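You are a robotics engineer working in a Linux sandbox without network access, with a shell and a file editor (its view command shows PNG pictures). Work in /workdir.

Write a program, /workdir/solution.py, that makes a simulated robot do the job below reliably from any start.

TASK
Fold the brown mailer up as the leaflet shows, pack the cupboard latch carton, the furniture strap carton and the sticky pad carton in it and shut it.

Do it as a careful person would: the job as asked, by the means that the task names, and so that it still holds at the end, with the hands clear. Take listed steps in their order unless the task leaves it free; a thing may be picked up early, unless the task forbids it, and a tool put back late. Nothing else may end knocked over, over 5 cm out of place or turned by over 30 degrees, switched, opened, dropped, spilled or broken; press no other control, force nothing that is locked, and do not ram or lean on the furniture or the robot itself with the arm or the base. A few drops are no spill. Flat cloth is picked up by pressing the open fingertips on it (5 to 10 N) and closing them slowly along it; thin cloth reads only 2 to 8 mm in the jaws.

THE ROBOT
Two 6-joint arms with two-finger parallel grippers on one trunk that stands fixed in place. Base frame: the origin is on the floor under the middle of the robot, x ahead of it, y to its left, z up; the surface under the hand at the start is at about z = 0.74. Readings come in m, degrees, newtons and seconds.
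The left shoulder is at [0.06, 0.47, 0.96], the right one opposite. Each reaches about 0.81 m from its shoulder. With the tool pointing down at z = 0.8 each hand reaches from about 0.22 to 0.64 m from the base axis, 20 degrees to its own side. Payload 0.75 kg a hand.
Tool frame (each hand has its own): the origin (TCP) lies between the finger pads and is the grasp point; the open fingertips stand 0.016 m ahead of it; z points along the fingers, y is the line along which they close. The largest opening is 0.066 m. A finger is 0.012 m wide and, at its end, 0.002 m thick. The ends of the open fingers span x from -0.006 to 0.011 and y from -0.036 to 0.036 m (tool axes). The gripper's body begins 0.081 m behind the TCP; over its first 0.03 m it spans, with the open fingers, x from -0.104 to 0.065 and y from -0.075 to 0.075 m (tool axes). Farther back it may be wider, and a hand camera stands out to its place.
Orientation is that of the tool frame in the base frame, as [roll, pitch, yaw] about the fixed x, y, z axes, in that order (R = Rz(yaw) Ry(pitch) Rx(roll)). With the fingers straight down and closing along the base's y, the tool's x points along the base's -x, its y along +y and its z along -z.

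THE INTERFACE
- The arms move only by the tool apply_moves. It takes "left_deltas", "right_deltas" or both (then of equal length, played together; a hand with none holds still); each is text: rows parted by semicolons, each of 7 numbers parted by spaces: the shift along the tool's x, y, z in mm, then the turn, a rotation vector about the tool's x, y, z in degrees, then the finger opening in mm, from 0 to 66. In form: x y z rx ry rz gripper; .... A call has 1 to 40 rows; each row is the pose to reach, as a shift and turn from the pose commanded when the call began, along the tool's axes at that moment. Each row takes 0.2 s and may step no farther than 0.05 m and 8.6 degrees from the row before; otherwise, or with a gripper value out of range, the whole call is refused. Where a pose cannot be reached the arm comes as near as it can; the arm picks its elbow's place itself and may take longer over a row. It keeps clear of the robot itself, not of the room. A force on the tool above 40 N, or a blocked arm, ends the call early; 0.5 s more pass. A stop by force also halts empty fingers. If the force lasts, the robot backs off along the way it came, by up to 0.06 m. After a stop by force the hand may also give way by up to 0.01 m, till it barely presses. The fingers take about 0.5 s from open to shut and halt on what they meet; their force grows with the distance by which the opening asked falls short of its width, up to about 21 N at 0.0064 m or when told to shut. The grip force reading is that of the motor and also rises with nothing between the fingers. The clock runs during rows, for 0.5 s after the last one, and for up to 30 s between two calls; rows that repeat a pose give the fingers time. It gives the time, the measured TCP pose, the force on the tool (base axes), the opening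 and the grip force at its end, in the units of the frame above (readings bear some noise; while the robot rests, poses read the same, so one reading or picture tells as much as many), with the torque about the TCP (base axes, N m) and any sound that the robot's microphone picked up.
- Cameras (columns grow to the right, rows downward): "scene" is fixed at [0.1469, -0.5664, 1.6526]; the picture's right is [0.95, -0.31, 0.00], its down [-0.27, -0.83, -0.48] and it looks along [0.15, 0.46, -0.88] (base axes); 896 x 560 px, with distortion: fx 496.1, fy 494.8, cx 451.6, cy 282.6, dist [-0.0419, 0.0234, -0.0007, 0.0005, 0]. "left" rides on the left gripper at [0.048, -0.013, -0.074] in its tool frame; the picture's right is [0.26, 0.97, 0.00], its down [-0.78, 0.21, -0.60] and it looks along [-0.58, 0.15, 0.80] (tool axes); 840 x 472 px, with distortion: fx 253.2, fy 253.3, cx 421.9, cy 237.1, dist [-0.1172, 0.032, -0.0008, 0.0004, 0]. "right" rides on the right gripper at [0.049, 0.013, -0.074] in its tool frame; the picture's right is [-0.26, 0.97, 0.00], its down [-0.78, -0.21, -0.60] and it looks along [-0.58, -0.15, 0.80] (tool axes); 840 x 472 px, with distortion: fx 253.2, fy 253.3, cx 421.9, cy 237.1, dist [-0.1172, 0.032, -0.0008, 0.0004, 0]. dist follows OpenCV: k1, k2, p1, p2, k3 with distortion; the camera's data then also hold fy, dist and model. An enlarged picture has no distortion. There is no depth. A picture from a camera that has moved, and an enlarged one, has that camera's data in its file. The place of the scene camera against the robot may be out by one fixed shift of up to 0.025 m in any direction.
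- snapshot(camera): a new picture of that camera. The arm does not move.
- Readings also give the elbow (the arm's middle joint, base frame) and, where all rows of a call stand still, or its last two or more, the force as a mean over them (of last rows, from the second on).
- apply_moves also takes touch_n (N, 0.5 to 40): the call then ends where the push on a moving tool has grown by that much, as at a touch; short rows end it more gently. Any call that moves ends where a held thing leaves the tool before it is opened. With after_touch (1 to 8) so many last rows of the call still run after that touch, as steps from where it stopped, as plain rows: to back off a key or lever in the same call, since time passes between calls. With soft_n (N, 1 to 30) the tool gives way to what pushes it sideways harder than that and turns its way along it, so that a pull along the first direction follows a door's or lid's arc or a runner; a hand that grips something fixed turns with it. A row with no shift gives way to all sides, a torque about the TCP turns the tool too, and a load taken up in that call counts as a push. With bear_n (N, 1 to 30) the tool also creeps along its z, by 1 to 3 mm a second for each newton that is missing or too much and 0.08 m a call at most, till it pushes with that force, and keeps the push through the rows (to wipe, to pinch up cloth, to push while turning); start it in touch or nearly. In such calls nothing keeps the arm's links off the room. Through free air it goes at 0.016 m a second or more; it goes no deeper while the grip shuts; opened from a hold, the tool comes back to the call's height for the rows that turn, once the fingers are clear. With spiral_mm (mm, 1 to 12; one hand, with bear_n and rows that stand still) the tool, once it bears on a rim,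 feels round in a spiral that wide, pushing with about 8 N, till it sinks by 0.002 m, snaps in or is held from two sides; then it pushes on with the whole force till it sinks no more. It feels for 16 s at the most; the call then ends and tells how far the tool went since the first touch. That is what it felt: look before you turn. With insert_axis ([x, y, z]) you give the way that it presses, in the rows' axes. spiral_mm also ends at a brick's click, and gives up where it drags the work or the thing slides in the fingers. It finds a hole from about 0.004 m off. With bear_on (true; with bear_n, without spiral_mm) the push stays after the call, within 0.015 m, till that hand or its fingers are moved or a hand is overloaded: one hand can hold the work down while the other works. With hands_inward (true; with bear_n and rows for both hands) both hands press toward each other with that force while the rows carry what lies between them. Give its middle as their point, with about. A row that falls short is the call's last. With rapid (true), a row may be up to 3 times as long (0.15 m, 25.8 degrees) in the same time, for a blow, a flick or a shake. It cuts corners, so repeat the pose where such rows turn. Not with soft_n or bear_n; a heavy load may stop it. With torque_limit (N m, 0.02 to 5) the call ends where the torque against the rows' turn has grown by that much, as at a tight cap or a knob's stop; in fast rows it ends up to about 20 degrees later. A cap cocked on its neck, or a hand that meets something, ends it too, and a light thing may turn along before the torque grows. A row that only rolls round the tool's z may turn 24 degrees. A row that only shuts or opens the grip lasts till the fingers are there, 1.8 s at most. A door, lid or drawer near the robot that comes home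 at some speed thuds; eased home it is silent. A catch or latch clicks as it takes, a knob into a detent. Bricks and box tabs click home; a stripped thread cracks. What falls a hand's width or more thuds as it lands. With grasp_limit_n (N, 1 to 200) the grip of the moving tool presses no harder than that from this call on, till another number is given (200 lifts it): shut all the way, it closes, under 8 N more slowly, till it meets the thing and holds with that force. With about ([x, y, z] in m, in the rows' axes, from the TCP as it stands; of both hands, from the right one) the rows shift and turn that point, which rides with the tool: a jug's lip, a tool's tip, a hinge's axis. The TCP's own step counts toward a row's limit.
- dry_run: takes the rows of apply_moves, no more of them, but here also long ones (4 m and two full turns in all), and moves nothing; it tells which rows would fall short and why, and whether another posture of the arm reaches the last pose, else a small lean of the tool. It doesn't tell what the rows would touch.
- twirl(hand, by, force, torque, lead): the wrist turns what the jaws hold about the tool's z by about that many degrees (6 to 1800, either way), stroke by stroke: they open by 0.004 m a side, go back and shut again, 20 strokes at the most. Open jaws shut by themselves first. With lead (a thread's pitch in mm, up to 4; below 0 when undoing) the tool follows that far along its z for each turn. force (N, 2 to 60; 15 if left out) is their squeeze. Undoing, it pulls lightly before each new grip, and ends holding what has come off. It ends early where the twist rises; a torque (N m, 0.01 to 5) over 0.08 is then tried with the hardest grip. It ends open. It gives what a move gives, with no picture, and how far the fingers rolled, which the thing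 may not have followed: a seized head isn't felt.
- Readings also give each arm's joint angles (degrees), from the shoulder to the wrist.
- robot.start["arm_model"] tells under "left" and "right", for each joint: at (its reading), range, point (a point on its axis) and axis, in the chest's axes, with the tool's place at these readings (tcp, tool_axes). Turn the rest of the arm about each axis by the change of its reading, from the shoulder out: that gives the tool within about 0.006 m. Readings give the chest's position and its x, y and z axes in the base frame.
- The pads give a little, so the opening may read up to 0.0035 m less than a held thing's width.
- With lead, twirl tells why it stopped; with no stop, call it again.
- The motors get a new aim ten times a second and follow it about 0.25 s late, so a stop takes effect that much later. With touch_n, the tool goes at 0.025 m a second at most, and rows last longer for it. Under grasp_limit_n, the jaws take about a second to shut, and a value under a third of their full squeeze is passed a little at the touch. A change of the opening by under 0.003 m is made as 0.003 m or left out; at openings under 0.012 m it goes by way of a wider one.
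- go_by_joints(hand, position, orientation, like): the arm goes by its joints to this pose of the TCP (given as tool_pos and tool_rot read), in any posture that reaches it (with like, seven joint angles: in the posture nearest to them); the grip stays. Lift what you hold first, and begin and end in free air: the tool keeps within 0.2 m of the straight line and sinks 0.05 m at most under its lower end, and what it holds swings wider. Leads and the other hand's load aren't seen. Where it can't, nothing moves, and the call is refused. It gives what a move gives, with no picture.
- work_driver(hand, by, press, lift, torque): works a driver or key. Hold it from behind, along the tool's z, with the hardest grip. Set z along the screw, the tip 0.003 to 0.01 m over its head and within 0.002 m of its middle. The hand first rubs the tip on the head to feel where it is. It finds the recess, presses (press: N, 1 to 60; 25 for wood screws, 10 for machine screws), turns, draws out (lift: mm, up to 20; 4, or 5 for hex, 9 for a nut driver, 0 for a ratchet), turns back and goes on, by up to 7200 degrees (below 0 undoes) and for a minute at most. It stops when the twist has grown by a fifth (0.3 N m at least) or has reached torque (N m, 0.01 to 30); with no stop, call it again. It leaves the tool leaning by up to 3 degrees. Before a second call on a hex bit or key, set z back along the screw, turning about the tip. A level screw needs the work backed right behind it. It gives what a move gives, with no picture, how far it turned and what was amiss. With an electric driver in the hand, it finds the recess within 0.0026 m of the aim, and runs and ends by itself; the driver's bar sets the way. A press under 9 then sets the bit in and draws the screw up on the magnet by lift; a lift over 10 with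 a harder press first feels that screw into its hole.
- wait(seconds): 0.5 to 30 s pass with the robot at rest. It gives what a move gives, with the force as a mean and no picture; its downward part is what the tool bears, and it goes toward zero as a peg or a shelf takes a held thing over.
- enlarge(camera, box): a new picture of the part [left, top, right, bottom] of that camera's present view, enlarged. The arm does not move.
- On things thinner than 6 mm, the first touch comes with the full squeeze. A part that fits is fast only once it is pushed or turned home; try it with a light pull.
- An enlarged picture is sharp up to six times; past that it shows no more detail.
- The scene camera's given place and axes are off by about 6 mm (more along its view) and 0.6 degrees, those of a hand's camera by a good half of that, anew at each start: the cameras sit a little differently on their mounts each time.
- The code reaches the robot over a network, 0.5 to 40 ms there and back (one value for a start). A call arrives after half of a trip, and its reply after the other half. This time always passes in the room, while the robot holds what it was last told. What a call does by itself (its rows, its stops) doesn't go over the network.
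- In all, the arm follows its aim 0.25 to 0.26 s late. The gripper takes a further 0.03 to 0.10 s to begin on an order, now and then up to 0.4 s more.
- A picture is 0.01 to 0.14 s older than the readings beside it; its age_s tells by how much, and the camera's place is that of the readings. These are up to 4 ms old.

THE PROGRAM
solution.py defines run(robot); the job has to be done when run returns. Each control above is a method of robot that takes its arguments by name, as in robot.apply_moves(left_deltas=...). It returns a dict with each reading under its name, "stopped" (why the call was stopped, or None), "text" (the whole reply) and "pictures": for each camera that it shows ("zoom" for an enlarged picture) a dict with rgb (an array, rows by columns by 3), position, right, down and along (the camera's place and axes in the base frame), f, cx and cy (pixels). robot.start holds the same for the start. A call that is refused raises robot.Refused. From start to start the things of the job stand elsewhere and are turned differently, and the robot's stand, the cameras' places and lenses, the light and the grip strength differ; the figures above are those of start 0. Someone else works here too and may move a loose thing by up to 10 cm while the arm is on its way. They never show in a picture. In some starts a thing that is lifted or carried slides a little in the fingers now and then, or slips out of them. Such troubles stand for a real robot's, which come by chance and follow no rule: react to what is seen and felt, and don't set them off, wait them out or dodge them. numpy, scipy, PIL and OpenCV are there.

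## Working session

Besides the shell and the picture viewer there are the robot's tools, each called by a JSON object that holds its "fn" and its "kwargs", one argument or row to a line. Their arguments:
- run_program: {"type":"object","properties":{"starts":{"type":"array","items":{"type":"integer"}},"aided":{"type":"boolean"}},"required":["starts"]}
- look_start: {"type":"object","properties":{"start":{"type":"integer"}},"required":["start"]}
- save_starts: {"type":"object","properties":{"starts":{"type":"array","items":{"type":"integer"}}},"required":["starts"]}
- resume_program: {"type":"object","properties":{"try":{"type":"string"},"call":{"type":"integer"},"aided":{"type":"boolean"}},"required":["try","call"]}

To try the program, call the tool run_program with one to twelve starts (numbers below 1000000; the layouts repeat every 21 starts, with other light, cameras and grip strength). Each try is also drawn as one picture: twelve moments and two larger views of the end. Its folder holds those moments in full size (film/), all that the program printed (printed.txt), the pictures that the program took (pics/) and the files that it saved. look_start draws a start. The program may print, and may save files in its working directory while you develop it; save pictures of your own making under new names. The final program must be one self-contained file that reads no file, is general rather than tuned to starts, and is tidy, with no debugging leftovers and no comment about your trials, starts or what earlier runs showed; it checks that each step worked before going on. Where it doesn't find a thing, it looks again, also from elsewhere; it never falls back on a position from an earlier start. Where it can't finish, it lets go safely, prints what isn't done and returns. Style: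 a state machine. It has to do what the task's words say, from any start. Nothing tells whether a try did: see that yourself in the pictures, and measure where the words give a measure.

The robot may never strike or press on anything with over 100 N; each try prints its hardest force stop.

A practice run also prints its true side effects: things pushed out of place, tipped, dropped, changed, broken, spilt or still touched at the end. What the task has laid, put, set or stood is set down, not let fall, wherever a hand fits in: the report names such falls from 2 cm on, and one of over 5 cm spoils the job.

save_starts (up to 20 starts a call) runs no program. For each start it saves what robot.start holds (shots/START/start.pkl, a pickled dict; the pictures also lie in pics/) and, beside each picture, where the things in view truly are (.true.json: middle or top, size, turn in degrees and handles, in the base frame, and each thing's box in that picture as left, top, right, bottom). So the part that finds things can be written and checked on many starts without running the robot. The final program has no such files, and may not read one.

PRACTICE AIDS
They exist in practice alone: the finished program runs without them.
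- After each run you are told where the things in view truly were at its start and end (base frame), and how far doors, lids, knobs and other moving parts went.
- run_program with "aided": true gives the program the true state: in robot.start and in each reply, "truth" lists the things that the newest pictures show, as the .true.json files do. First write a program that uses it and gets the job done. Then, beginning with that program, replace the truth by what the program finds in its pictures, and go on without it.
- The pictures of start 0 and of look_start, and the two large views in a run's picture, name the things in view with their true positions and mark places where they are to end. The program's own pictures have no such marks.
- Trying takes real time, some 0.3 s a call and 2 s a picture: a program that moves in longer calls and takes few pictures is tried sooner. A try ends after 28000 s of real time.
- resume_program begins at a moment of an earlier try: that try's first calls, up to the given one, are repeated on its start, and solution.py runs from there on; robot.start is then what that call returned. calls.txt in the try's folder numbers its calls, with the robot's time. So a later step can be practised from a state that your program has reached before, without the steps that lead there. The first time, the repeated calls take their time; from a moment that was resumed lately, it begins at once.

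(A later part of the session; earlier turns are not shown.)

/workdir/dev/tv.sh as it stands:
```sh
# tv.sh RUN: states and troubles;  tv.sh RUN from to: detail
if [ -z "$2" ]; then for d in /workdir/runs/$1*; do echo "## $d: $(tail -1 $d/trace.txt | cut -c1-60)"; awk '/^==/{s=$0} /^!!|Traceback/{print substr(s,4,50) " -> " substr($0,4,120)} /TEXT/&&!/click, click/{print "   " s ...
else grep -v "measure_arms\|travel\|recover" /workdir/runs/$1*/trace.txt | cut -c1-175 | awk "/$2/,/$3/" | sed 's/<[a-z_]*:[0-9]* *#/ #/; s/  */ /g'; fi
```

```bash
cd /workdir/dev; cat core.py
```

```text
import copy
import itertools
import re

import numpy as np
import cv2
from scipy.optimize import least_squares
from scipy.spatial import cKDTree
from scipy.spatial.transform import Rotation

# Lengths are in millimetres and angles in degrees throughout.

# ---------------------------------------------------------------- geometry

X, Y, Z = np.eye(3)
TABLE = 740.0


def vec(*a):
    return np.array(a, float)


def unit(v):
    v = np.asarray(v, float)
    return v / np.linalg.norm(v, axis=-1, keepdims=True)


def cos(a):
    return np.cos(np.radians(a))


def sin(a):
    return np.sin(np.radians(a))


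def atan2(y, x):
    return np.degrees(np.arctan2(y, x))


def wrap(a, period=360.0):
    return (a + period / 2) % period - period / 2


def turn(v):
    """Rotation matrix of a rotation vector."""
    return cv2.Rodrigues(np.radians(np.asarray(v, float)))[0]


def turn_vector(R):
    return np.degrees(Rotation.from_matrix(R).as_rotvec())


def rot_x(a):
    c, s = cos(a), sin(a)
    return np.array([[1, 0, 0], [0, c, -s], [0, s, c]])


def rot_y(a):
    c, s = cos(a), sin(a)
    return np.array([[c, 0, s], [0, 1, 0], [-s, 0, c]])


def rot_z(a):
    c, s = cos(a), sin(a)
    return np.array([[c, -s, 0], [s, c, 0], [0, 0, 1]])


class Pose:
    """A rigid placement; a * b is b given in the frame a."""

    def __init__(self, p=(0, 0, 0), R=None):
        self.p = np.array(p, float)
        self.R = np.eye(3) if R is None else R

    def __mul__(self, other):
        return Pose(self.p + self.R @ other.p, self.R @ other.R)

    def __call__(self, points):
        return np.asarray(points, float) @ self.R.T + self.p

    @property
    def yaw(self):
        return atan2(self.R[1, 0], self.R[0, 0])

    def inverse(self):
        return Pose(-self.R.T @ self.p, self.R.T)

    def shifted(self, d):
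        return Pose(self.p + d, self.R)

    def nudged(self, x):
        """Shifted by x[:3] and turned about its own origin by x[3:]."""
        return Pose(self.p + x[:3], turn(x[3:]) @ self.R)

    def minus(self, other):
        return np.r_[self.p - other.p, turn_vector(self.R @ other.R.T)]


def on_table(x, y, yaw):
    return Pose((x, y, TABLE), rot_z(yaw))


def grip_axes(yaw, lean_x=0.0, lean_y=0.0):
    """Tool axes pointing down with the camera side toward `yaw`; the body leans toward +x and +y by the angles given."""
    return turn((-lean_y, lean_x, 0)) @ rot_z(yaw) @ np.diag([1.0, -1.0, -1.0])


class Trouble(Exception):
    """A step cannot go on as planned."""


# ---------------------------------------------------------------- arms

SIDE = {"left": 1, "right": -1}
UPPER_ARM, FOREARM, HAND = vec(59.55, 0, 300), 300.0, 199.8
FLANGE = np.array([[0, 0, 1.0], [0, 1, 0], [-1, 0, 0]])
TIP = Pose((2.6, 0, 16))
JOINT_LOW = vec(-170, -100, 14, -168, -100, -170)
JOINT_HIGH = vec(170, 71, 175, 168, 122, 170)
FRICTION = vec(0.16, 0.76, 0.42, 0.14, 0.2, 0.14)
SAG = vec(0, -0.85, 0, 0, 0, 0)
STIFFNESS = vec(1.3, 4.4, 4.4, 0.45, 1.8, 0.3) * 1000
CALIBRATION_SPREAD = np.r_[1, 1, 1.5, 3, 3, 4, [1.0] * 3, [0.4] * 3, [3.0] * 3, [0.5] * 3]
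WORK_MIDDLE = vec(330, 0, TABLE)


def forward(side, q):
    """Pose of the TCP, and a point on each joint's axis with its direction."""
    shoulder = vec(60, 470 * side, 960)
    waist = rot_z(-side * q[0])
    upper = waist @ rot_y(q[1])
    lower = upper @ rot_y(q[2] - 90)
    elbow = shoulder + upper @ UPPER_ARM
    wrist = elbow + lower[:, 0] * FOREARM
    rolled = lower @ rot_x(-side * q[3])
    hand = rolled @ rot_y(q[4]) @ rot_x(-side * q[5])
    points = np.array([shoulder, shoulder, elbow, wrist, wrist, wrist])
    axes = np.array([-side * Z, waist[:, 1], waist[:, 1], -side * lower[:, 0], rolled[:, 1], -side * hand[:, 0]])
    return Pose(wrist + hand[:, 0] * HAND, hand @ FLANGE), points, axes


def backward(side, pose, near):
    """Joint angles nearest to `near` that give the TCP's pose, or None."""
    w = pose.p - pose.R[:, 2] * HAND - vec(60, 470 * side, 960)
    reach, span, upper = np.hypot(w[0], w[1]), np.linalg.norm(w), np.linalg.norm(UPPER_ARM)
    if span >= upper + FOREARM:
        return None
    waist = atan2(w[1], w[0])
    rise = atan2(w[2], reach) + np.degrees(np.arccos((upper ** 2 + span ** 2 - FOREARM ** 2) / (2 * upper * span)))
    shoulder = atan2(UPPER_ARM[2], UPPER_ARM[0]) - rise
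    pitch = atan2(upper * sin(rise) - w[2], reach - upper * cos(rise))
    M = (rot_z(waist) @ rot_y(pitch)).T @ pose.R @ FLANGE.T
    bend = np.degrees(np.arccos(np.clip(M[0, 0], -1, 1)))
    roll, spin = -side * atan2(M[1, 0], -M[2, 0]), -side * atan2(M[0, 1], M[0, 2])
    arm = [-side * waist, shoulder, pitch + 90 - shoulder]
    options = [vec(*arm, near[3] + wrap(roll + flip - near[3]), sign * bend, near[5] + wrap(spin + flip - near[5]))
               for flip, sign in ((0, 1), (180, -1))]
    return min(options, key=lambda q: np.abs(q - near).sum())


class Arm:
    """One arm: its readings, its calibration and the aim last sent to it. Poses are those of the fingertips' middle."""

    def __init__(self, name, reply):
        self.name, self.side = name, SIDE[name]
        self.calibration, self.bias, self.hue = np.zeros(18), np.zeros(6), None
        self.eye = Pose((48.6, -12.9 * self.side, -74.1), unit(np.array(
            [[0.2559 * self.side, 0.9667, 0], [-0.7758, 0.2053 * self.side, -0.5966], [-0.5768, 0.1527 * self.side, 0.8025]])).T)
        self.read(reply)
        self.opening = self.width
        self.rest_at(self.joints)

    def read(self, reply):
        angles = np.delete(np.array(reply[self.name + "_joint angles"], float), 2)
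        tcp = Pose(np.array(reply[self.name + "_tool_pos"]) * 1000,
                   Rotation.from_euler("xyz", reply[self.name + "_tool_rot"], degrees=True).as_matrix())
        pose, points, axes = forward(self.side, angles)
        J = np.vstack([np.radians(np.cross(axes, pose.p - points)).T / 0.06, axes.T / 0.04])
        error = tcp.minus(pose) / np.repeat([0.06, 0.04], 3)
        self.joints = angles + np.linalg.solve(J.T @ J + np.eye(6) / 0.04 ** 2, J.T @ error)
        self.width = reply[self.name + "_gripper_width"] * 1000
        self.force = np.array(reply[self.name + "_wrist_force"], float)

    def rest_at(self, q):
        self.aim, self.wanted, self.drag = q.copy(), q.copy(), np.zeros(6)

    def frames(self, calibration=None):
        c = self.calibration if calibration is None else calibration
        stand = Pose(WORK_MIDDLE + c[12:15], turn(c[15:18])) * Pose(-WORK_MIDDLE)
        return stand, c[:6], Pose(c[6:9], turn(c[9:12])) * TIP

    def pose_at(self, q, calibration=None):
        stand, offsets, tool = self.frames(calibration)
        return stand * forward(self.side, q + offsets)[0] * tool

    def joints_for(self, pose, near):
        stand, offsets, tool = self.frames()
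        q = backward(self.side, stand.inverse() * pose * tool.inverse(), near + offsets)
        return None if q is None else q - offsets

    @property
    def pose(self):
        return self.pose_at(self.joints)

    @property
    def goal(self):
        return self.pose_at(self.wanted)

    def camera_pose(self):
        return self.pose * TIP.inverse() * self.eye

    def yielding(self, q, push):
        """How far the joints' aim has to lie beyond q for the fingertips to push with the given force."""
        pose, points, axes = forward(self.side, q)
        return np.cross(axes, (pose * TIP).p - points) @ push / STIFFNESS


class Way:
    """A waypoint; what is left out stays as it was. `push` is a force to exert there, `dwell` a number of rows to stay,
    and `roomy` lets the hand roll the long way round where its last joint needs that."""

    def __init__(self, pose=None, opening=None, push=None, step=None, dwell=0, roomy=False):
        self.pose, self.opening, self.push, self.step, self.dwell, self.roomy = pose, opening, push, step, dwell, roomy


class Motion:
    """Turns waypoints into rows, leading each joint's aim by its friction."""

    def __init__(self, robot):
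        self.robot = robot
        self.arms = {name: Arm(name, robot.start) for name in SIDE}
        self.push = {name: np.zeros(3) for name in SIDE}
        self.clicks = 0

    def take(self, reply):
        self.clicks += sum(line.count("click") for line in reply["text"].splitlines() if line.startswith("heard"))
        for arm in self.arms.values():
            arm.read(reply)

    @staticmethod
    def line(arm, pose, target, q, pace, least, roomy):
        """Joint angles along the straight way from one pose to another."""
        d, roll = target.minus(pose), 0
        if roomy:
            tilt = np.cross(pose.R[:, 2], target.R[:, 2])
            d[3:] = tilt / (np.linalg.norm(tilt) + 1e-9) * atan2(np.linalg.norm(tilt), pose.R[:, 2] @ target.R[:, 2])
            tilted = Motion.line(arm, pose, pose.nudged(d), q, pace, 0, None)[-1]
            roll = wrap(arm.joints_for(target, tilted)[5]) - tilted[5]
        count = max(int(np.ceil(max(np.linalg.norm(d[:3]) / pace, np.hypot(np.linalg.norm(d[3:]), roll) / min(7, pace)) - 1e-3)), least, 1)
        joints, checked = [q], 5 if roomy is None else 6
        for t in np.arange(1, count + 1) / count:
            q = arm.joints_for(pose.nudged(d * t) * Pose(R=rot_z(-arm.side * roll * t)), q)
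            if q is None or ((q < JOINT_LOW) | (q > JOINT_HIGH))[:checked].any() or np.abs(q - joints[-1]).max() > 40:
                raise Trouble(f"the {arm.name} arm cannot reach {np.round(target.p)}")
            joints.append(q)
        return joints[1:]

    def plan(self, arm, ways, step):
        """Rows (joints, opening, push) along the waypoints; raises Trouble where the arm cannot follow."""
        pose, q, opening, push, rows = arm.goal, arm.wanted, arm.opening, self.push[arm.name], []
        for way in ways:
            way = Way(way) if isinstance(way, Pose) else way
            target = way.pose or pose
            end_push = push if way.push is None else np.asarray(way.push, float)
            end_opening = opening if way.opening is None else way.opening
            line = self.line(arm, pose, target, q, way.step or step, int(np.ceil(np.linalg.norm(end_push - push) / 3)), way.roomy)
            rows += [(q, opening + (end_opening - opening) * t, push + (end_push - push) * t)
                     for q, t in zip(line, np.linspace(0, 1, len(line) + 1)[1:])]
            q = line[-1]
            rows += [rows[-1]] * way.dwell
            pose, opening, push = target, end_opening, end_push
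        return rows

    def reaches(self, arm, *ways):
        try:
            return bool(self.plan(arm, ways, 25.0))
        except Trouble:
            return False

    @staticmethod
    def evened(aims):
        """The rows, with more put in where one would step too far."""
        counts = []
        for arm, rows in aims.items():
            poses = [forward(arm.side, q)[0] for q in [arm.aim] + [q for q, _ in rows]]
            counts.append([int((np.linalg.norm(b.minus(a).reshape(2, 3), axis=1) / (48, 8.3)).max()) + 1 for a, b in zip(poses, poses[1:])])
        return {arm: [(a + (b - a) * (i + 1) / count, opening)
                      for (a, _), (b, opening), count in zip([(arm.aim, 0)] + rows, rows, np.max(counts, 0)) for i in range(count)]
                for arm, rows in aims.items()}

    def send(self, aims, carrying=False, **options):
        """Plays rows of (joint aim, opening) for each arm. A flap that leaves the fingers ends nothing, a load that is carried does."""
        aims = self.evened(aims)
        first, length = 0, max(map(len, aims.values()))
        while first < length:
            text = {}
            for arm, rows in aims.items():
                origin = forward(arm.side, arm.aim)[0].inverse()
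                steps = [(origin * forward(arm.side, q)[0], opening) for q, opening in rows[first:first + 40]]
                text[arm.name + "_deltas"] = "; ".join(
                    " ".join(f"{x:.3f}" for x in (*s.p, *turn_vector(s.R), np.clip(opening, 0, 66))) for s, opening in steps)
            reply = self.robot.apply_moves(**text, **options)
            self.take(reply)
            stop = reply["stopped"]
            if stop and "left the tool" in stop and not carrying:
                first += int(re.search(r"row (\d+)", stop + " row 40")[1]) - 1
                aims = {arm: aims.get(arm) or [(arm.aim, arm.opening)] * length for arm in self.arms.values()}
                for arm in aims:
                    arm.aim = arm.joints
                continue
            if stop or "short" in reply["text"]:
                for arm in self.arms.values():
                    arm.rest_at(arm.joints)
                    self.push[arm.name] = np.zeros(3)
                raise Trouble(f"a move ended early: {stop or 'a row fell short'}")
            for arm, rows in aims.items():
                arm.aim, arm.opening = rows[first:first + 40][-1]
            first += 40

    def move(self, paths, step=25.0, free=True, **options):
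        """Plays the waypoints of one arm or of both together; `free` tells that they end without a load."""
        plans = {arm: self.plan(arm, ways, step) for arm, ways in paths.items()}
        length = max(map(len, plans.values()))
        aims = {}
        for arm, rows in plans.items():
            aims[arm] = []
            for q, opening, push in rows + [rows[-1]] * (length - len(rows)):
                arm.drag = np.clip(arm.drag + (q - arm.wanted) / 0.08, -1, 1)
                arm.wanted, self.push[arm.name] = q, push
                aims[arm].append((q + SAG + arm.bias + FRICTION * arm.drag + arm.yielding(q, push), opening))
        self.send(aims, **options)
        for arm in plans:
            if free and not self.push[arm.name].any():
                arm.bias = arm.bias + 0.6 * np.clip(arm.wanted - arm.joints, -1, 1) * np.abs(arm.drag)

    def settle(self, arm, within=0.7, tries=4):
        """Brings a free arm to its goal by correcting the aim of each joint that is off."""
        for _ in range(tries):
            if np.linalg.norm(arm.pose.p - arm.goal.p) < within:
                return
            error = arm.wanted - arm.joints
            off = np.abs(error) > vec(0.04, 0.04, 0.05, 0.12, 0.08, 0.3)
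            arm.drag = np.where(off, np.sign(error), arm.drag)
            self.send({arm: [(np.where(off, arm.wanted + SAG + arm.bias + 0.9 * FRICTION * arm.drag, arm.aim), arm.opening)]})
            arm.bias = arm.bias + 0.8 * off * np.clip(arm.wanted - arm.joints, -1, 1)

    def swing(self, arm, pose=None, near=None):
        """Goes to a pose in free air by the joints, which also makes the arm's aim known exactly."""
        pose = pose or arm.goal
        q = arm.joints_for(pose, arm.wanted if near is None else near)
        if q is None:
            raise Trouble(f"the {arm.name} arm cannot reach {np.round(pose.p)}")
        tcp = forward(arm.side, q)[0]
        self.take(self.robot.go_by_joints(
            hand=arm.name, position=(tcp.p / 1000).tolist(),
            orientation=Rotation.from_matrix(tcp.R).as_euler("xyz", degrees=True).tolist(), like=np.insert(q, 2, 0).tolist()))
        arm.rest_at(arm.joints)
        arm.aim = q
        self.push[arm.name] = np.zeros(3)
```

```bash
cd /workdir/dev; cat box.py track.py harness.py
```

```text
# ---------------------------------------------------------------- the mailer

# Each flap: the panel that it hangs on, a point of its crease and the way it points in the flat blank.
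CREASES = {"front wall": ("base", (-56.5, 0), (-1, 0)), "back wall": ("base", (56.6, 0), (1, 0)),
           "lid": ("back wall", (125.8, 0), (1, 0)), "tuck flap": ("lid", (235.3, 0), (1, 0))}
for _side, _s in SIDE.items():
    CREASES.update({f"{_side} front ear": ("front wall", (0, 90 * _s), (0, _s)),
                    f"{_side} back ear": ("back wall", (0, 90 * _s), (0, _s)),
                    f"{_side} outer wall": ("base", (0, 93.4 * _s), (0, _s)),
                    f"{_side} wall top": (f"{_side} outer wall", (0, 162.3 * _s), (0, _s)),
                    f"{_side} inner wall": (f"{_side} wall top", (0, 169.1 * _s), (0, _s)),
                    f"{_side} lid wing": ("lid", (0, 82 * _s), (0, _s))})


class Mailer:
    """The base's pose and the creases' angles. Points of any panel are given by their place in the flat blank."""

    def __init__(self, pose, angles=None):
        self.pose, self.angles = pose, dict.fromkeys(CREASES, 0.0) | (angles or {})

    def bent(self, angles):
        return Mailer(self.pose, self.angles | angles)

    def hinge(self, name):
        """A point on a crease, and the axis about which its flap rises."""
        parent, at, out = CREASES[name]
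        pose = self.panel(parent)
        return pose(vec(*at, CARD / 2)), pose.R @ (out[1], -out[0], 0)

    def panel(self, name):
        if name == "base":
            return self.pose
        parent, at, out = CREASES[name]
        pivot = vec(*at, CARD / 2)
        return self.panel(parent) * Pose(pivot, turn(vec(out[1], -out[0], 0) * self.angles[name])) * Pose(-pivot)


def tool_axes(body, camera):
    """Tool axes with the gripper's body in the direction `body` from the tips, and its camera as nearly toward `camera` as can be."""
    z = -unit(body)
    y = unit(np.cross(z, camera))
    return np.array([np.cross(y, z), y, z]).T


def finger_at(point, R, opening, toward):
    """Pose of the hand that has the inner edge of the fingertip on the side `toward` at a point."""
    return Pose(point - R[:, 1] * np.sign(R[:, 1] @ toward) * opening / 2, R)


def _panels():
    halves = {"front ear": [(-59.6, 90), (-123.1, 90), (-121.7, 116), (-107.9, 141.5), (-63, 141.5), (-59.6, 138)],
              "back ear": [(59.6, 90), (59.6, 138), (63, 141.5), (107.9, 141.5), (121.7, 116), (123.1, 90)],
              "outer wall": [(-57.9, 93.4), (-57.9, 162.3), (57.9, 162.3), (57.9, 93.4)],
              "wall top": [(-57.9, 162.3), (-53.6, 169.1), (53.6, 169.1), (57.9, 162.3)],
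              "inner wall": [(-53.6, 169.1), (-51, 234.8), (51, 234.8), (53.6, 169.1)],
              "lid wing": [(128.5, 82), (129, 90), (132.5, 100), (146, 119), (160, 131.5), (174, 141), (207.3, 141), (228, 82)]}
    panels = {f"{side} {name}": (np.array(corners, float) * (1, s))[::s] for name, corners in halves.items() for side, s in SIDE.items()}
    for name, half in {"base": [(-56.5, 93.4), (56.6, 93.4)], "front wall": [(-125.4, 90), (-56.5, 90)], "back wall": [(56.6, 90), (125.8, 90)],
                       "lid": [(125.8, 82), (235.3, 82)], "tuck flap": [(235.3, 77), (278, 77), (288, 74), (295, 67), (297.5, 57)]}.items():
        panels[name] = np.vstack([half, (np.array(half) * (1, -1))[::-1]])
    return panels


PANELS = _panels()


# ---------------------------------------------------------------- following the mailer in pictures

PANEL_NAMES = list(PANELS)
CREASE_NAMES = list(CREASES)
BROWN = (0.15, 0.19)


def depth_in(corners, points):
    """How deep the points lie inside a convex, clockwise polygon."""
    inward = unit(np.roll(corners, -1, 0) - corners) @ [[0, -1], [1, 0]]
    return (points @ inward.T - np.sum(corners * inward, 1)).min(-1)


def hangs_on(name, crease):
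    return name == crease or (name != "base" and hangs_on(CREASES[name][0], crease))


def mailer_edges():
    """Points on the cut edges and on both sides of each crease: place, direction, way out, panel and crease (-1 for a cut)."""
    points, along, outward = (a[:, :2] for a in BLANK_EDGES)
    panel = np.argmax([depth_in(PANELS[name], points - 1.5 * outward) for name in PANEL_NAMES], 0)
    parts = [(points, along, outward, panel, np.full(len(points), -1))]
    for index, (name, (parent, at, out)) in enumerate(CREASES.items()):
        ends = PANELS[name][np.abs((PANELS[name] - at) @ out) < 0.1]
        points, along = along_edges(ends, 4.0)
        for owner, sign in ((parent, 1), (name, -1)):
            parts.append((points, along, np.tile(vec(*out) * sign, (len(points), 1)),
                          np.full(len(points), PANEL_NAMES.index(owner)), np.full(len(points), index)))
    return [np.concatenate(p) for p in zip(*parts)]


EDGE_POINT, EDGE_ALONG, EDGE_OUT, EDGE_PANEL, EDGE_CREASE = mailer_edges()
MOVES_WITH = {crease: np.array([hangs_on(name, crease) for name in PANEL_NAMES]) for crease in CREASES}


def hues(view):
    """How red and how yellow each pixel is, whatever its brightness."""
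    soft = cv2.GaussianBlur(np.log(view.smooth + 4), (0, 0), 1.0)
    return soft[..., :2] - soft[..., 1:]


def card_hue(views, box):
    """The hue that the flat blank has in one camera's views."""
    inner = box.pose([(*(corner + 2 * corners.mean(0)) / 3, CARD) for corners in PANELS.values() for corner in corners])
    seen = [sample(hues(view), view.pixels(inner))[view.shows(inner)] for view in views]
    return np.median(np.vstack([BROWN, *seen]), 0)


class Sight:
    """A view prepared for finding the edges of card of a known hue; card in the shade of other card is redder and yellower."""
    DIRECTIONS = 16

    def __init__(self, view, hue):
        self.view, self.shade = view, np.log(view.smooth[..., :2] + 4).mean(-1)
        red, yellow = np.moveaxis(hues(view) - hue, -1, 0)
        stray = np.abs(red - 0.55 * np.maximum(yellow, 0))
        self.card = np.float32(np.clip((yellow + 0.08) / 0.04, 0, 1) * np.clip((0.11 - stray) / 0.04, 0, 1) * (yellow < 0.55))
        self.distance = self.edge_distances()

    def edge_distances(self):
        """For each direction, the distance to the nearest edge that has card behind it."""
        dx, dy = (cv2.Sobel(self.shade, cv2.CV_32F, *order) / 8 for order in ((1, 0), (0, 1)))
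        rows, columns = np.nonzero(cv2.Canny(np.int16(dx * 10000), np.int16(dy * 10000), 250, 450, L2gradient=True))
        pixels, normals = np.c_[columns, rows], unit(np.c_[dx[rows, columns], dy[rows, columns]])
        maps = np.ones((self.DIRECTIONS, *self.shade.shape), np.uint8)
        for out in (normals, -normals) if len(rows) else ():
            backed = self.card[tuple(np.clip(np.int32(pixels - 3 * out + 0.5), 0, np.array(self.shade.shape[::-1]) - 1).T[::-1])] > 0.5
            direction = atan2(out[:, 1], out[:, 0]) * self.DIRECTIONS / 360
            for nearby in (np.floor(direction), np.ceil(direction)):
                maps[nearby[backed].astype(int) % self.DIRECTIONS, rows[backed], columns[backed]] = 0
        return np.array([cv2.distanceTransform(m, cv2.DIST_L2, 3) for m in maps])

    def edges(self, box):
        """The mailer's edge points that this view should show: points, directions, ways out and their indices."""
        poses = [box.panel(name) for name in PANEL_NAMES]
        R, p = np.array([q.R for q in poses])[EDGE_PANEL], np.array([q.p for q in poses])[EDGE_PANEL]
        eye = self.view.pose.p
        above = np.sum((eye - p) * R[:, :, 2], 1) > CARD / 2
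        points, along, out = (np.einsum("nij,nj->ni", R[:, :, :2], flat) for flat in (EDGE_POINT, EDGE_ALONG, EDGE_OUT))
        points = points + p + R[:, :, 2] * (CARD * above)[:, None]
        bent = np.array([abs(box.angles[name]) > 35 for name in CREASE_NAMES] + [True])[EDGE_CREASE]
        facing = np.abs(np.sum(unit(points - eye) * R[:, :, 2], 1)) > 0.15
        index = np.flatnonzero(bent & facing & self.view.shows(points) & self.view.shows(points + 2 * out))
        covered, backed = np.zeros(len(index), bool), np.zeros(len(index), bool)
        for k, (name, pose) in enumerate(zip(PANEL_NAMES, poses)):
            local = pose.inverse()
            start = local(eye)
            for reach in (-2.5, 2.5):
                rays = local(points[index] + reach * out[index]) - start
                t = (CARD / 2 - start[2]) / np.where(np.abs(rays[:, 2]) < 1e-6, 1e-6, rays[:, 2])
                hit = (EDGE_PANEL[index] != k) & (t > 0) & (depth_in(PANELS[name], start[:2] + rays[:, :2] * t[:, None]) > 0)
                covered |= hit & (t < 1) & ((reach < 0) | (t < 0.96))
                backed |= hit & (reach > 0)
        index = index[~covered & ~(backed & (EDGE_CREASE[index] >= 0))]
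        return points[index], along[index], out[index], index

    def closeness(self, points, along, out, blur):
        """How near each point lies to a like edge of the picture, from 0 to 1; `blur` is in millimetres."""
        pixels, normals = self.view.normals(points.reshape(-1, 3), along.reshape(-1, 3), out.reshape(-1, 3))
        direction = np.int32(np.round(atan2(normals[:, 1], normals[:, 0]) * self.DIRECTIONS / 360)) % self.DIRECTIONS
        column, row = np.int32(np.clip(pixels + 0.5, 0, np.array(self.shade.shape[::-1]) - 1)).T
        scale = np.maximum(blur * self.view.focal[0] / np.linalg.norm(points.reshape(-1, 3) - self.view.pose.p, axis=1), 1.5)
        return (np.exp(-0.5 * (self.distance[direction, row, column] / scale) ** 2) * self.view.inside(pixels)).reshape(points.shape[:-1])

    def steps(self, pixels, normals, radius):
        """Where along each normal the card most likely ends, and how clearly."""
        s = np.arange(-radius - 3, radius + 3.01, 0.5)
        line = pixels[:, None] + normals[:, None] * s[:, None]
        shade, card = sample(self.shade, line), sample(self.card, line)
        drop = shade[:, 3:-9] - shade[:, 9:-3]
        strength, s = np.where(drop > 0, drop, -0.6 * drop) * card[:, :-12], s[6:-6]
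        k = np.clip(np.argmax(np.sqrt(strength) * np.exp(-0.7 * (s / radius) ** 2), 1), 1, len(s) - 2)
        before, peak, after = (strength[np.arange(len(k)), k + i] for i in (-1, 0, 1))
        return s[k] + 0.25 * np.clip((before - after) / np.minimum(before - 2 * peak + after, -1e-6), -2, 2), peak


def seek_base(sights, box, reach, swivel):
    """The best place of the whole mailer on a grid around the one supposed."""
    step = max(reach / 6, 1.5)
    shifts = np.array([(a, b, 0) for a in np.arange(-6, 7) for b in np.arange(-6, 7) if a * a + b * b < 42]) * step
    turns = np.linspace(-swivel, swivel, 2 * int(np.ceil(2.2 * swivel / step)) + 1)
    score = np.zeros((len(turns), len(shifts)))
    for sight in sights:
        points, along, out, index = (a[::2] for a in sight.edges(box))
        for k, angle in enumerate(turns if len(index) else ()):
            R = rot_z(angle)
            moved = (points - box.pose.p) @ R.T + box.pose.p + shifts[:, None]
            score[k] += sight.closeness(moved, *(np.broadcast_to(v @ R.T, moved.shape) for v in (along, out)), 0.7 * step).sum(1)
    k, j = np.unravel_index(np.argmax(score * (1 - 0.05 * np.sum(shifts ** 2, 1) / (6 * step) ** 2)), score.shape)
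    return Mailer(box.pose.nudged(np.r_[shifts[j], 0, 0, turns[k]]), box.angles)


def seek_angle(sights, box, crease, span):
    """The angle of one crease, within `span` of the one supposed, at which most edges are met."""
    def score(angle):
        total = -0.01 * abs(angle - box.angles[crease])
        for sight in sights:
            points, along, out, index = sight.edges(box.bent({crease: angle}))
            if len(index):
                total += np.sum(sight.closeness(points, along, out, 2.0) - 0.3)
        return total

    return box.bent({crease: max(box.angles[crease] + np.linspace(-span, span, 2 * int(span / 3) + 1), key=score)})


def refine(sights, box, loose, sure=(6, 6, 3)):
    """Fits the base's place and the creases in `loose` (name: spread) to the edges; each camera may be a little off.
    Gives the mailer, and how many edge points were met out of how many."""
    names = list(loose)
    spread = np.r_[sure, [loose[name] for name in names], np.tile([0.4] * 3 + [0.15] * 3, len(sights))]
    x, first, yaw = np.zeros(len(spread)), 3 + len(names), box.pose.yaw

    def model():
        return Mailer(on_table(*(box.pose.p[:2] + x[:2]), yaw + x[2]), box.angles | {n: box.angles[n] + d for n, d in zip(names, x[3:])})

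    for radius in (7, 5, 3, 2.5, 2.5):
        now, rows, offsets, clear = model(), [], [], []
        for k, sight in enumerate(sights):
            points, along, out, index = sight.edges(now)
            if not len(index):
                continue
            own, view = slice(first + 6 * k, first + 6 * k + 6), sight.view
            camera = view.pose.nudged(x[own])
            pixels, normals = view.normals(points, along, out, camera)
            gain = np.stack([np.sum((view.pixels(points + 0.05 * e, camera) - pixels) * normals, 1) / 0.05 for e in np.eye(3)], 1)
            J = np.zeros((len(index), len(x)))
            J[:, :2], J[:, 2] = gain[:, :2], np.radians(np.cross(points - now.pose.p, gain)[:, 2])
            for j, name in enumerate(names):
                pivot, axis = now.hinge(name)
                J[:, 3 + j] = np.radians(np.cross(points - pivot, gain) @ axis) * MOVES_WITH[name][EDGE_PANEL[index]]
            J[:, own] = -np.c_[gain, np.radians(np.cross(points - camera.p, gain))]
            offset, strength = sight.steps(pixels, normals, radius)
            rows, offsets, clear = rows + [J], offsets + [offset], clear + [strength > 0.08]
        if not rows:
            return box, 0, 0
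        J, offsets, clear = (np.concatenate(a) for a in (rows, offsets, clear))
        step, rest, _ = robust_step(J[clear], offsets[clear], max(0.8, radius / 4), np.diag(1 / spread ** 2), x)
        x += step
    return model(), int((np.abs(rest) < 1.3).sum()), len(clear)


def fit_mailer(sights, box, reach, seek, loose):
    """Seeks the mailer's place, then the creases in `seek` (name: span), and refines all of them."""
    while reach >= 4:
        box, reach = seek_base(sights, box, reach, min(reach / 3, 24)), reach / 4 if reach > 24 else 0
    for name, span in seek.items():
        box = seek_angle(sights, box, name, span)
    return refine(sights, box, dict.fromkeys(seek, 5) | loose)


def blank_from(view, box):
    """Like camera_over_blank, for a blank that may lie some way off."""
    return camera_over_blank(view, box.pose) or camera_over_blank(view, seek_base([Sight(view, card_hue([view], box))], box, 60, 10).pose)


# ---- development harness
import pickle, time, os, json, sys, io, traceback
np.set_printoptions(precision=1, suppress=True, linewidth=200)
CFG = dict(resume=None, stop=None, film=(), keep=True)
CFG.update(json.load(open('/workdir/dev/cfg.json')))
TR = open('trace.txt', 'w'); NP = [0]; JOB = [None]
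ab = lambda n: ''.join(x[0] for x in n.split()) if ' ' in n else n
def tr(*a): print(*a, file=TR, flush=True)


class Counted:
    def __init__(s, robot):
        s.robot, s.n, s.start, s.Refused, s.truth, s.t, s.fresh = robot, 0, robot.start, robot.Refused, {}, 0, set()
        s.note(robot.start)
    def note(s, r):
        for t in r.get('truth') or []:
            k = t['name'].replace('brown mailer ', ''); s.truth[k] = t; s.fresh.add(k)
    def __getattr__(s, name):
        def call(**kw):
            s.n += 1
            if name in ('apply_moves', 'go_by_joints'): s.fresh = set()
            r = getattr(s.robot, name)(**kw); s.t = r.get('t', s.t)
            if r.get('pictures'): s.note(r)
            for l in r.get('text', '').split('\n') if name in ('apply_moves', 'wait', 'go_by_joints') else ():
                if l and not l.startswith(('left_', 'right_', 'chest', 't:', 'stops so')) and 'joints allow' not in l: tr('    TEXT', l[:260])
            return r
        return call


def where(depth=2):
    f = sys._getframe(depth); out = []
    while f and f.f_code.co_name != 'step':
        if f.f_code.co_name not in ('go', 'work', 'carry', 'move', 'look_in_place', 'look', '<listcomp>', 'hview', 'hlook', 'pinch'): out.append('%s:%d' % (f.f_code.co_name, f.f_lineno - f.f_code.co_firstlineno))
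        f = f.f_back
    return '<'.join(out[:2])


def truth_text(J, names=None):
    T, fresh = J.robot.truth, J.robot.fresh; out = []
    if 'brown mailer' in fresh and J.box:
        b = T['brown mailer']; out.append('dB %.1f %.1f %.1f z%.0f t%.0f' % (J.box.pose.p[0] - b['centre'][0] * 1e3, J.box.pose.p[1] - b['centre'][1] * 1e3, wrap(J.box.pose.yaw - b['yaw'] - 90, 180), b['centre'][2] * 1e3 - 741, b['tilt']))
    for k in CREASES:
        if k in fresh and J.box and (k in (names or ()) or abs(T[k]['now'] - J.box.angles[k]) > 6): out.append('%s=%.0f(%.0f)' % (ab(k), J.box.angles[k], T[k]['now']))
    return ' '.join(out)


def logpic(J, pic, pose, cam):
    NP[0] += 1
    if CFG['keep']:
        pickle.dump(dict(cam=cam, pic={k: v for k, v in pic.items() if k != 'rgb'}, png=cv2.imencode('.png', np.asarray(pic['rgb']))[1], pose=(pose.p, pose.R), truth={k: J.robot.truth[k] for k in J.robot.fresh},
                     box=J.box and (J.box.pose.p, J.box.pose.R, dict(J.box.angles)), hands={A.name: (A.pose.p, A.pose.R, A.width) for A in J.arms}), open('pic%03d.pkl' % NP[0], 'wb'))


SC = []
def film(J, tag, P=None, size=520):
    if not SC: SC.append(J.scene())
    P = J.box.pose((0, 0, 50)) if P is None else P
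    v = SC[0]; c = v.pixels(np.array(P, float)); w = size / np.linalg.norm(P - v.pose.p) * v.focal[0] / 2
    c = np.clip(c, (w, w * .625), (895 - w, 559 - w * .625))
    r = J.robot.enlarge(camera='scene', box=[int(x) for x in (c[0] - w, c[1] - w * .625, c[0] + w, c[1] + w * .625)])
    NP[0] += 1; cv2.imwrite('f%03d_%s.jpg' % (NP[0], re.sub(r'\W+', '_', tag)), np.ascontiguousarray(r['pictures']['zoom']['rgb'][:, :, ::-1]))
    extra = ''
    if CFG.get('watch'):
        s = J.to_do[0].split()[-2]; A = J.motion.arms.get(s)
        if A:
            O = J.other(A); J.view(O); T = J.robot.truth; names = side_creases(A)
            b = Mailer(Pose(), {k: T[k]['now'] for k in names})
            extra = ' SIDE %s fresh%d hinge %s edge %s ears %.0f %.0f walls %.0f %.0f' % (np.array([T[k]['now'] for k in names]), sum(k in J.robot.fresh for k in names), b.panel(names[2])((0, 169.1 * A.side, 1.4))[1:], b.panel(names[2])((0, 234.8 * A.side, 1.4))[1:], *[T.get(k, {'now': 0})['now'] for k in (s + ' front ear', s + ' back ear', 'front wall', 'back wall')])
    tr('      [f%d]' % NP[0], extra or truth_text(J))


_move = Motion.move
def move(self, paths, *a, **k):
    J = JOB[0]; w = where()
    try: _move(self, paths, *a, **k)
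    finally:
        for A in paths:
            B = J.box.pose if J.box else on_table(0, 0, 0)
            tr('  %-30s #%d %s tip %s err %s F %s w%.1f' % (w, J.robot.n, A.name[0], B.inverse()(A.pose.p), B.R.T @ A.pose.minus(A.goal)[:3], np.round(B.R.T @ A.force).astype(int), A.width))
    if any(w.startswith(x) for x in CFG['film']) and not k.get('free', True): film(J, w.split('<')[0])
Motion.move = move


def hview(self, arm):
    reply = self.robot.snapshot(camera=arm.name)
    logpic(self, reply['pictures'][arm.name], arm.camera_pose(), arm.name)
    return View(reply['pictures'][arm.name], arm.camera_pose(), (arm.eye, arm.width))
Hands.view = hview

FITS = []; _refine = refine
def refine(*a, **k):
    r = _refine(*a, **k); FITS.append('%d/%d' % r[1:]); return r
_look = Hands.look
def hlook(self, arms=None, **k):
    FITS.clear(); t0 = time.process_time()
    try: _look(self, arms, **k)
    finally:
        B = self.box.pose
        tr(' LOOK %s p%d %s %.1f %s | %s (%.0fs)' % (where(), NP[0], B.p[:2], B.yaw, ' '.join(FITS), truth_text(self, list(k.get('seek') or ()) + list(k.get('loose') or ())), time.process_time() - t0))
        pickle.dump((B.p, B.R, dict(self.box.angles)), open('fit%03d.pkl' % NP[0], 'wb'))
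        pickle.dump((len(arms or self.arms), k, {A.name: A.hue for A in self.arms}), open('arg%03d.pkl' % NP[0], 'wb'))
Hands.look = hlook

_seek_carton = seek_carton
def seek_carton(view, name, *a):
    c = _seek_carton(view, name, *a); t = JOB[0].robot.truth.get(name)
    tr(' CARTON p%d' % NP[0], ab(name), c and '%s %.0f h%.0f mis %.1f' % (c.pose.p, c.pose.yaw, c.size[2], c.misfit), t and '| true %s %.0f t%.0f' % (np.array(t['centre']) * 1e3, t['yaw'], t['tilt']))
    return c
_calibrate = calibrate
def calibrate(*a):
    t0 = time.process_time(); r = _calibrate(*a); tr(' CAL', r[1].p, '%.1f' % r[1].yaw, r[2], '%.0fs' % (time.process_time() - t0)); tr('    ', r[0][0]); tr('    ', r[0][1]); tr('    eyes', *[A.eye.p for A in a[0]]); return r


class Pk(pickle.Pickler):
    def persistent_id(s, o):
        if isinstance(o, Counted): return 'robot'
        if isinstance(o, type) and globals().get(o.__name__) is o: return o.__name__
class Un(pickle.Unpickler):
    def persistent_load(s, k): return s.robot if k == 'robot' else globals()[k]


def run(robot):
    robot = Counted(robot); J = JOB[0] = Job(robot); t0 = time.time()
    if CFG['resume']:
        def ld(f): u = Un(open(f, 'rb')); u.robot = robot; return u.load()
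        import glob
        d = min((ld(f) for g in CFG['resume'].split() for f in glob.glob('/workdir/runs/%s*.pkl' % g)), key=lambda d: sum(abs(A.joints - d['motion'].arms[k].joints).max() for k, A in J.motion.arms.items())); robot.n = d.pop('n')
        m = d.pop('motion'); d.pop('arms'), d.pop('left'), d.pop('right')
        for k, A in J.motion.arms.items():
            if abs(A.joints - m.arms[k].joints).max() > .3: print('MISMATCH', A.joints - m.arms[k].joints)
            A.__dict__.update(m.arms[k].__dict__)
        J.motion.push, J.motion.clicks = m.push, m.clicks
        d['rounds'] = [(b, [(J.motion.arms[s[0].name], *s[1:]) for s in own]) for b, own in d['rounds']]
        J.__dict__.update(d); J.failures = 0
        exec(CFG.get('fix', ''))
    Job.TRIES = CFG.get('tries', Job.TRIES); _step = J.step
    def step():
        name = J.to_do[0]; k = list(J.states).index(name)
        f = 'ck%02d_%d.pkl' % (k, robot.n); Pk(open(f, 'wb')).dump({a: v for a, v in J.__dict__.items() if a not in ('states', 'step', 'robot', 'recover')} | dict(n=robot.n))
        tr('== %s  %s t%.0f real%.0f' % (name, f, robot.t, time.time() - t0))
        if CFG['stop'] is not None and k >= CFG['stop']: raise SystemExit
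        _step()
    _rec = J.recover
    def recover():
        tr('!! ', sys.exc_info()[1])
        if J.box: film(J, 'trouble', size=800)
        _rec()
    J.step, J.recover = step, recover
    try: J.run()
    except SystemExit: print('stopped before', J.to_do[0])
    except Exception as e:
        print('FAILED', repr(e)[:200], [(t.name, t.lineno) for t in traceback.extract_tb(e.__traceback__)][1:]); tr(traceback.format_exc())
    tr('== end t%.0f real%.0f' % (robot.t, time.time() - t0))
```

```bash
cd /workdir/dev; sh tv.sh 065 | cut -c1-200
```

```text
## /workdir/runs/065_start0: == end t1052 real1225
   fold the front wall  c stopped in row 3 (right hand): the force on the tool passed its limit at 42 N (the readings are from after the stop); the command
fold the front wall  ck04_134.pkl t191 real229 ->  a move ended early: stopped in row 3 (right hand): the force on the tool passed its limit at 42 N (the readings are fro
   fold the left side  ck stopped in row 8 (left hand): the force on the tool passed its limit at 40 N (the readings are from after the stop); the commande
fold the left side  ck08_321.pkl t542 real639 ->  a move ended early: stopped in row 8 (left hand): the force on the tool passed its limit at 40 N (the readings are from
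   shut the lid  ck15_520 stopped in row 10 (right hand): the force on the tool passed its limit at 46 N (the readings are from after the stop); the comman
shut the lid  ck15_520.pkl t914 real1067 ->  a move ended early: stopped in row 10 (right hand): the force on the tool passed its limit at 46 N (the readings are fr
   shut the lid  ck15_545 stopped in row 10 (right hand): the force on the tool passed its limit at 46 N (the readings are from after the stop); the comman
shut the lid  ck15_545.pkl t961 real1123 ->  a move ended early: stopped in row 10 (right hand): the force on the tool passed its limit at 46 N (the readings are fr
   shut the lid  ck15_570 stopped in row 10 (left hand): the force on the tool passed its limit at 46 N (the readings are from after the stop); the command
shut the lid  ck15_570.pkl t1006 real1175 ->  a move ended early: stopped in row 10 (left hand): the force on the tool passed its limit at 46 N (the readings are fro
## /workdir/runs/065_start12: == end t906 real1017
clear the table  ck01_28.pkl t35 real35 ->  the left hand does not hold the cupboard latch carton
pack the sticky pad carton  ck14_483.pkl t829 real ->  the right hand does not hold the sticky pad carton
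pack the sticky pad carton  ck14_500.pkl t853 real ->  the right hand does not hold the sticky pad carton
pack the sticky pad carton  ck14_521.pkl t880 real ->  the right hand does not hold the sticky pad carton
## /workdir/runs/065_start13: == end t933 real1073
   fold the back wall  ck stopped in row 7 (right hand): the force on the tool passed its limit at 43 N (the readings are from after the stop); the command
fold the back wall  ck03_102.pkl t144 real149 ->  a move ended early: stopped in row 7 (right hand): the force on the tool passed its limit at 43 N (the readings are fro
pack the furniture strap carton  ck13_457.pkl t784 ->  the right hand does not hold the furniture strap carton
## /workdir/runs/065_start3: == end t717 real796
fold the right side  ck07_250.pkl t404 real467 ->  the tabs of the right side have not clicked
   fold the right side  c stopped in row 10 (right hand): the force on the tool passed its limit at 40 N (the readings are from after the stop); the comman
fold the right side  ck07_330.pkl t546 real615 ->  a move ended early: stopped in row 10 (right hand): the force on the tool passed its limit at 40 N (the readings are fr
fold the right side  ck07_358.pkl t600 real671 ->  the tabs of the right side have not clicked
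## /workdir/runs/065_start6: == end t1084 real1260
fold the left wing  ck10_370.pkl t640 real767 ->  the left lid wing stands at 146 degrees
fold the left wing  ck10_400.pkl t692 real832 ->  the left lid wing stands at 138 degrees
fold the right wing  ck11_443.pkl t762 real915 ->  the right lid wing stands at 168 degrees
pack the sticky pad carton  ck14_535.pkl t909 real ->  the right hand does not hold the sticky pad carton
shut the lid  ck15_579.pkl t966 real1117 ->  the mailer has moved
   shut the lid  ck15_601 stopped in row 2 (left hand): the force on the tool passed its limit at 60 N (the readings are from after the stop); the commande
shut the lid  ck15_601.pkl t1011 real1175 ->  a move ended early: stopped in row 2 (left hand): the force on the tool passed its limit at 60 N (the readings are from
   shut the lid  ck15_601 stopped in row 4 (left hand): the held thing left the tool; the commanded pose is now the measured one
shut the lid  ck15_628.pkl t1062 real1237 ->  the left arm cannot reach [194. 108. 890.]
## /workdir/runs/065_start9: == end t621 real694
   fold the right side  c stopped in row 9 (right hand): the held thing left the tool; the commanded pose is now the measured one
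fold the right side  ck07_255.pkl t397 real465 ->  the tabs of the right side have not clicked
   fold the right side  c stopped in row 8 (right hand): the force on the tool passed its limit at 40 N (the readings are from after the stop); the command
fold the right side  ck07_333.pkl t538 real614 ->  a move ended early: stopped in row 8 (right hand): the force on the tool passed its limit at 40 N (the readings are fro
fold the right side  ck07_360.pkl t586 real658 ->  the back wall stands at 61 degrees
```

```bash
cd /workdir/dev; sh tv.sh 065_start3 '== fold the right side' '!!' | head -60
```

```text
== fold the right side ck07_250.pkl t404 real467
 hold_ears:4 #251 l tip [ -1.7 91. 124.8] err [-1.7 3. -3.2] F [-5 4 0] w65.9
 LOOK hold_ears:5<side:11 p79 [389.7 -3.8] -0.3 460/510 460/510 | dB -3.3 0.2 -0.3 z0 t0 fw=73(74) bw=67(67) lfe=92(91) lbe=89(88) (1s)
 press_ears:10 #254 l tip [43.9 95.2 78.9] err [ 3.1 4.1 -0.9] F [1 0 2] w0.0
 press_ears:12 #259 l tip [37.9 89. 69.3] err [-2.9 -2. -0.4] F [-2 0 11] w0.0
 press_ears:15 #260 l tip [29.3 96.4 68.2] err [13.7 5.3 9.9] F [ 7 -3 10] w0.0
 hold_ears:9 #261 l tip [28.8 97.5 92.9] err [-0.5 1.1 -5.3] F [ 1 -1 -4] w0.0
 hold_ears:10 #262 l tip [ -2.4 88.7 122.3] err [-2.2 0.1 -5.7] F [ 5 -4 -2] w65.9
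 LOOK hold_ears:11<side:11 p81 [390.3 -4.1] 0.2 459/504 459/504 | dB -3.7 -0.1 0.2 z0 t0 fw=73(74) bw=74(73) lfe=92(91) lbe=88(88) (1s)
 press_ears:10 #265 l tip [-2.3 90.7 77.8] err [-2.2 0.8 0.1] F [0 0 2] w65.9
 press_ears:12 #270 l tip [-0.1 87.3 68.4] err [ 0.1 -2.6 0.7] F [ 1 0 18] w64.8
 press_ears:15 #271 l tip [-0.2 88.6 60.2] err [-0.2 -1.2 1.8] F [ 0 0 17] w31.9
 hold_ears:13 #272 l tip [ 0.2 88.1 59.5] err [ 0.2 -1.7 1.2] F [-2 1 28] w30.5
 LOOK hold_ears:15<side:11 p83 [390.7 -3.8] 0.2 317/417 317/417 | dB -3.3 0.2 0.2 z0 t0 fw=88(89) bw=84(87) lid=-0(-7) lfe=91(92) lbe=91(91) (1s)
 hold_ears:20 #275 l tip [-0.6 89.4 56.8] err [-0.2 -0.2 1.3] F [-2 2 25] w23.0
 lift_edge:2 #276 r tip [ -1.2 -216.5 50.6] err [1.8 0.3 0.6] F [-3 -2 1] w51.6
 LOOK lift_edge:3<raise_side:11 p85 [391.1 -3.5] 0.2 97/167 97/167 | dB -2.9 0.5 0.2 z0 t0 llw=0(-8) (0s)
 lift_edge:12 #279 r tip [ -2.2 -216.7 14.7] err [ 0.8 -0.6 1.3] F [2 1 3] w51.6
 lift_edge:14 #283 r tip [ -3.3 -215.4 3.2] err [-0.3 0.6 -0.2] F [ 0 1 12] w51.3
 lift_edge:15 #284 r tip [ -2.7 -209.8 3.5] err [ 0.3 0.3 -0. ] F [ -5 -10 7] w50.5
 lift_edge:17 #285 r tip [ -2.9 -209.5 15.6] err [ 0.1 -0.1 -2.3] F [ 6 -4 -3] w50.5
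 lift_edge:17 #286 r tip [ -3.2 -207.2 28. ] err [-0.2 -0.5 -3. ] F [ 4 -4 -4] w50.2
 lift_edge:17 #287 r tip [ -3.2 -202.6 42.1] err [-0.2 -0.4 -1.3] F [ 4 -2 -2] w50.2
 lift_edge:17 #288 r tip [ -3.3 -196.3 54.2] err [-0.3 -0.3 -0.5] F [ 5 -2 -2] w49.7
 lift_edge:17 #289 r tip [ -3.4 -190.4 62.3] err [-0.4 -2.1 -2.5] F [ 3 -2 -1] w49.7
 lift_edge:17 #290 r tip [ -4.6 -182.6 70.2] err [-1.6 -3.3 -3. ] F [ 3 -2 -1] w49.4
 lift_edge:18 #291 r tip [ -2.2 -213.9 82.6] err [ 0.8 -0.4 1.5] F [ 5 2 -4] w49.1
 LOOK lift_edge:20<raise_side:11 p86 [391.8 -4.6] -0.1 129/224 136/229 | dB -2.2 -0.6 -0.1 z0 t0 lid=-0(-11) llw=0(-8) rwt=9(3) riw=8(14) (0s)
 raise_side:13 #293 r tip [ -1.5 -231.5 25.5] err [ 1.5 0.3 -1.3] F [1 0 3] w40.2
 raise_side:15 #295 r tip [ -3.3 -142.3 121.4] err [-0.3 -3.1 -0.8] F [ 0 -1 -4] w40.2
 raise_side:16 #296 r tip [ -3.4 -251.6 105.4] err [-0.4 -1.6 0.4] F [1 0 2] w40.2
 LOOK raise_side:18<side:15 p87 [390.8 -3.5] 0.1 207/333 207/333 | dB -3.2 0.5 0.1 z0 t0 lid=-0(-11) llw=0(-8) rwt=9(4) riw=8(15) (0s)
 roll_side:22 #298 r tip [ -4.1 -252.4 76.9] err [-1.1 0.1 1.2] F [2 0 2] w0.0
 roll_side:23 #299 r tip [ -1. -162.7 63.2] err [ 2. -2.7 1.2] F [-2 -3 0] w0.0
 roll_side:25 #300 r tip [ -1.8 -98.2 75. ] err [ 1.2 -1.4 -0.4] F [-3 -4 3] w24.0
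 roll_side:26 #301 r tip [ -1.8 -85.3 76. ] err [1.2 1.4 3.1] F [ -4 -10 5] w24.0
 roll_side:27 #302 r tip [ -1.8 -84.3 62.2] err [1.2 2.4 8.3] F [-2 -8 25] w25.9
 roll_side:29 #303 r tip [ -4.8 -76.5 27.5] err [-1.8 -0.4 -0.4] F [-2 -4 3] w40.8
 roll_side:32 #304 r tip [ -4.7 -88. 23.4] err [-1.7 -1. -1.3] F [ 5 7 -4] w15.1
 roll_side:33 #305 r tip [ -4. -89. 19.9] err [-1. 1. 3.9] F [-4 -2 18] w9.2
 roll_side:34 #306 r tip [ -3.8 -89.9 19.1] err [-0.8 0.1 3.1] F [-5 -7 19] w8.6
 roll_side:38 #307 r tip [ -4.3 -84.5 20.4] err [-1.3 -3. -2.8] F [ 4 6 -3] w28.1
 roll_side:32 #308 r tip [ -4.5 -86.8 23.4] err [-1.5 0.2 -1.3] F [ 3 5 -2] w15.1
 roll_side:33 #309 r tip [ -3.2 -89. 18.1] err [-0.2 1. 4.1] F [-2 -1 17] w9.2
 roll_side:34 #310 r tip [ -3.3 -90.7 16.6] err [-0.3 -0.7 2.6] F [-5 -9 20] w11.3
 roll_side:38 #311 r tip [ -5.5 -85.7 19.6] err [-2.5 -4.2 -3.6] F [ 4 6 -3] w28.6
 roll_side:32 #312 r tip [ -5.2 -88.4 21.8] err [-2.2 -1.3 -2.9] F [ 3 7 -4] w14.6
 roll_side:33 #313 r tip [ -5.1 -89.1 21.6] err [-2.1 0.9 -0.4] F [0 3 6] w9.7
 roll_side:34 #314 r tip [ -4.9 -89.7 22.7] err [-1.9 0.3 0.7] F [-6 -7 9] w10.0
 roll_side:38 #315 r tip [ -5. -84.8 20. ] err [-2. -3.2 -3.2] F [ 3 6 -3] w28.1
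 roll_side:39 #316 r tip [ -4.8 -89.3 85.2] err [-1.8 -3.3 -4.8] F [-1 0 -3] w36.2
 roll_side:40 #317 r tip [ -4.7 -79. 79.4] err [-1.7 -0. -2.6] F [-3 -3 2] w0.0
 roll_side:41 #318 r tip [ -3.8 -77.9 72.5] err [-0.8 1.1 4.5] F [-3 -3 27] w0.0
 roll_side:42 #319 r tip [ -1.6 -150.3 123.6] err [ 1.4 -0.3 3.6] F [ 4 2 -2] w0.0
 lift_off:2 #321 l tip [ -6.4 88.6 156. ] err [ 1.9 -0.1 -0.4] F [ 1 -1 -4] w24.6
!! the tabs of the right side have not clicked
== fold the right side ck07_330.pkl t546 real615
 LOOK side:5 p90 [390.1 -3.2] -0.2 546/653 565/710 557/780 546/653 565/710 543/767 | dB -3.9 0.8 -0.2 z0 t0 row=57(52) rwt=39(37) riw=70(70) (4s)
 hold_ears:4 #333 l tip [ 0.6 88.4 127.2] err [ 0.6 0.4 -0.8] F [-4 4 0] w64.5
 LOOK hold_ears:5<side:11 p92 [390.6 -3.2] -0.1 347/402 348/403 | dB -3.4 0.8 -0.1 z0 t0 fw=78(78) bw=72(73) lfe=93(91) lbe=90(88) (1s)
```

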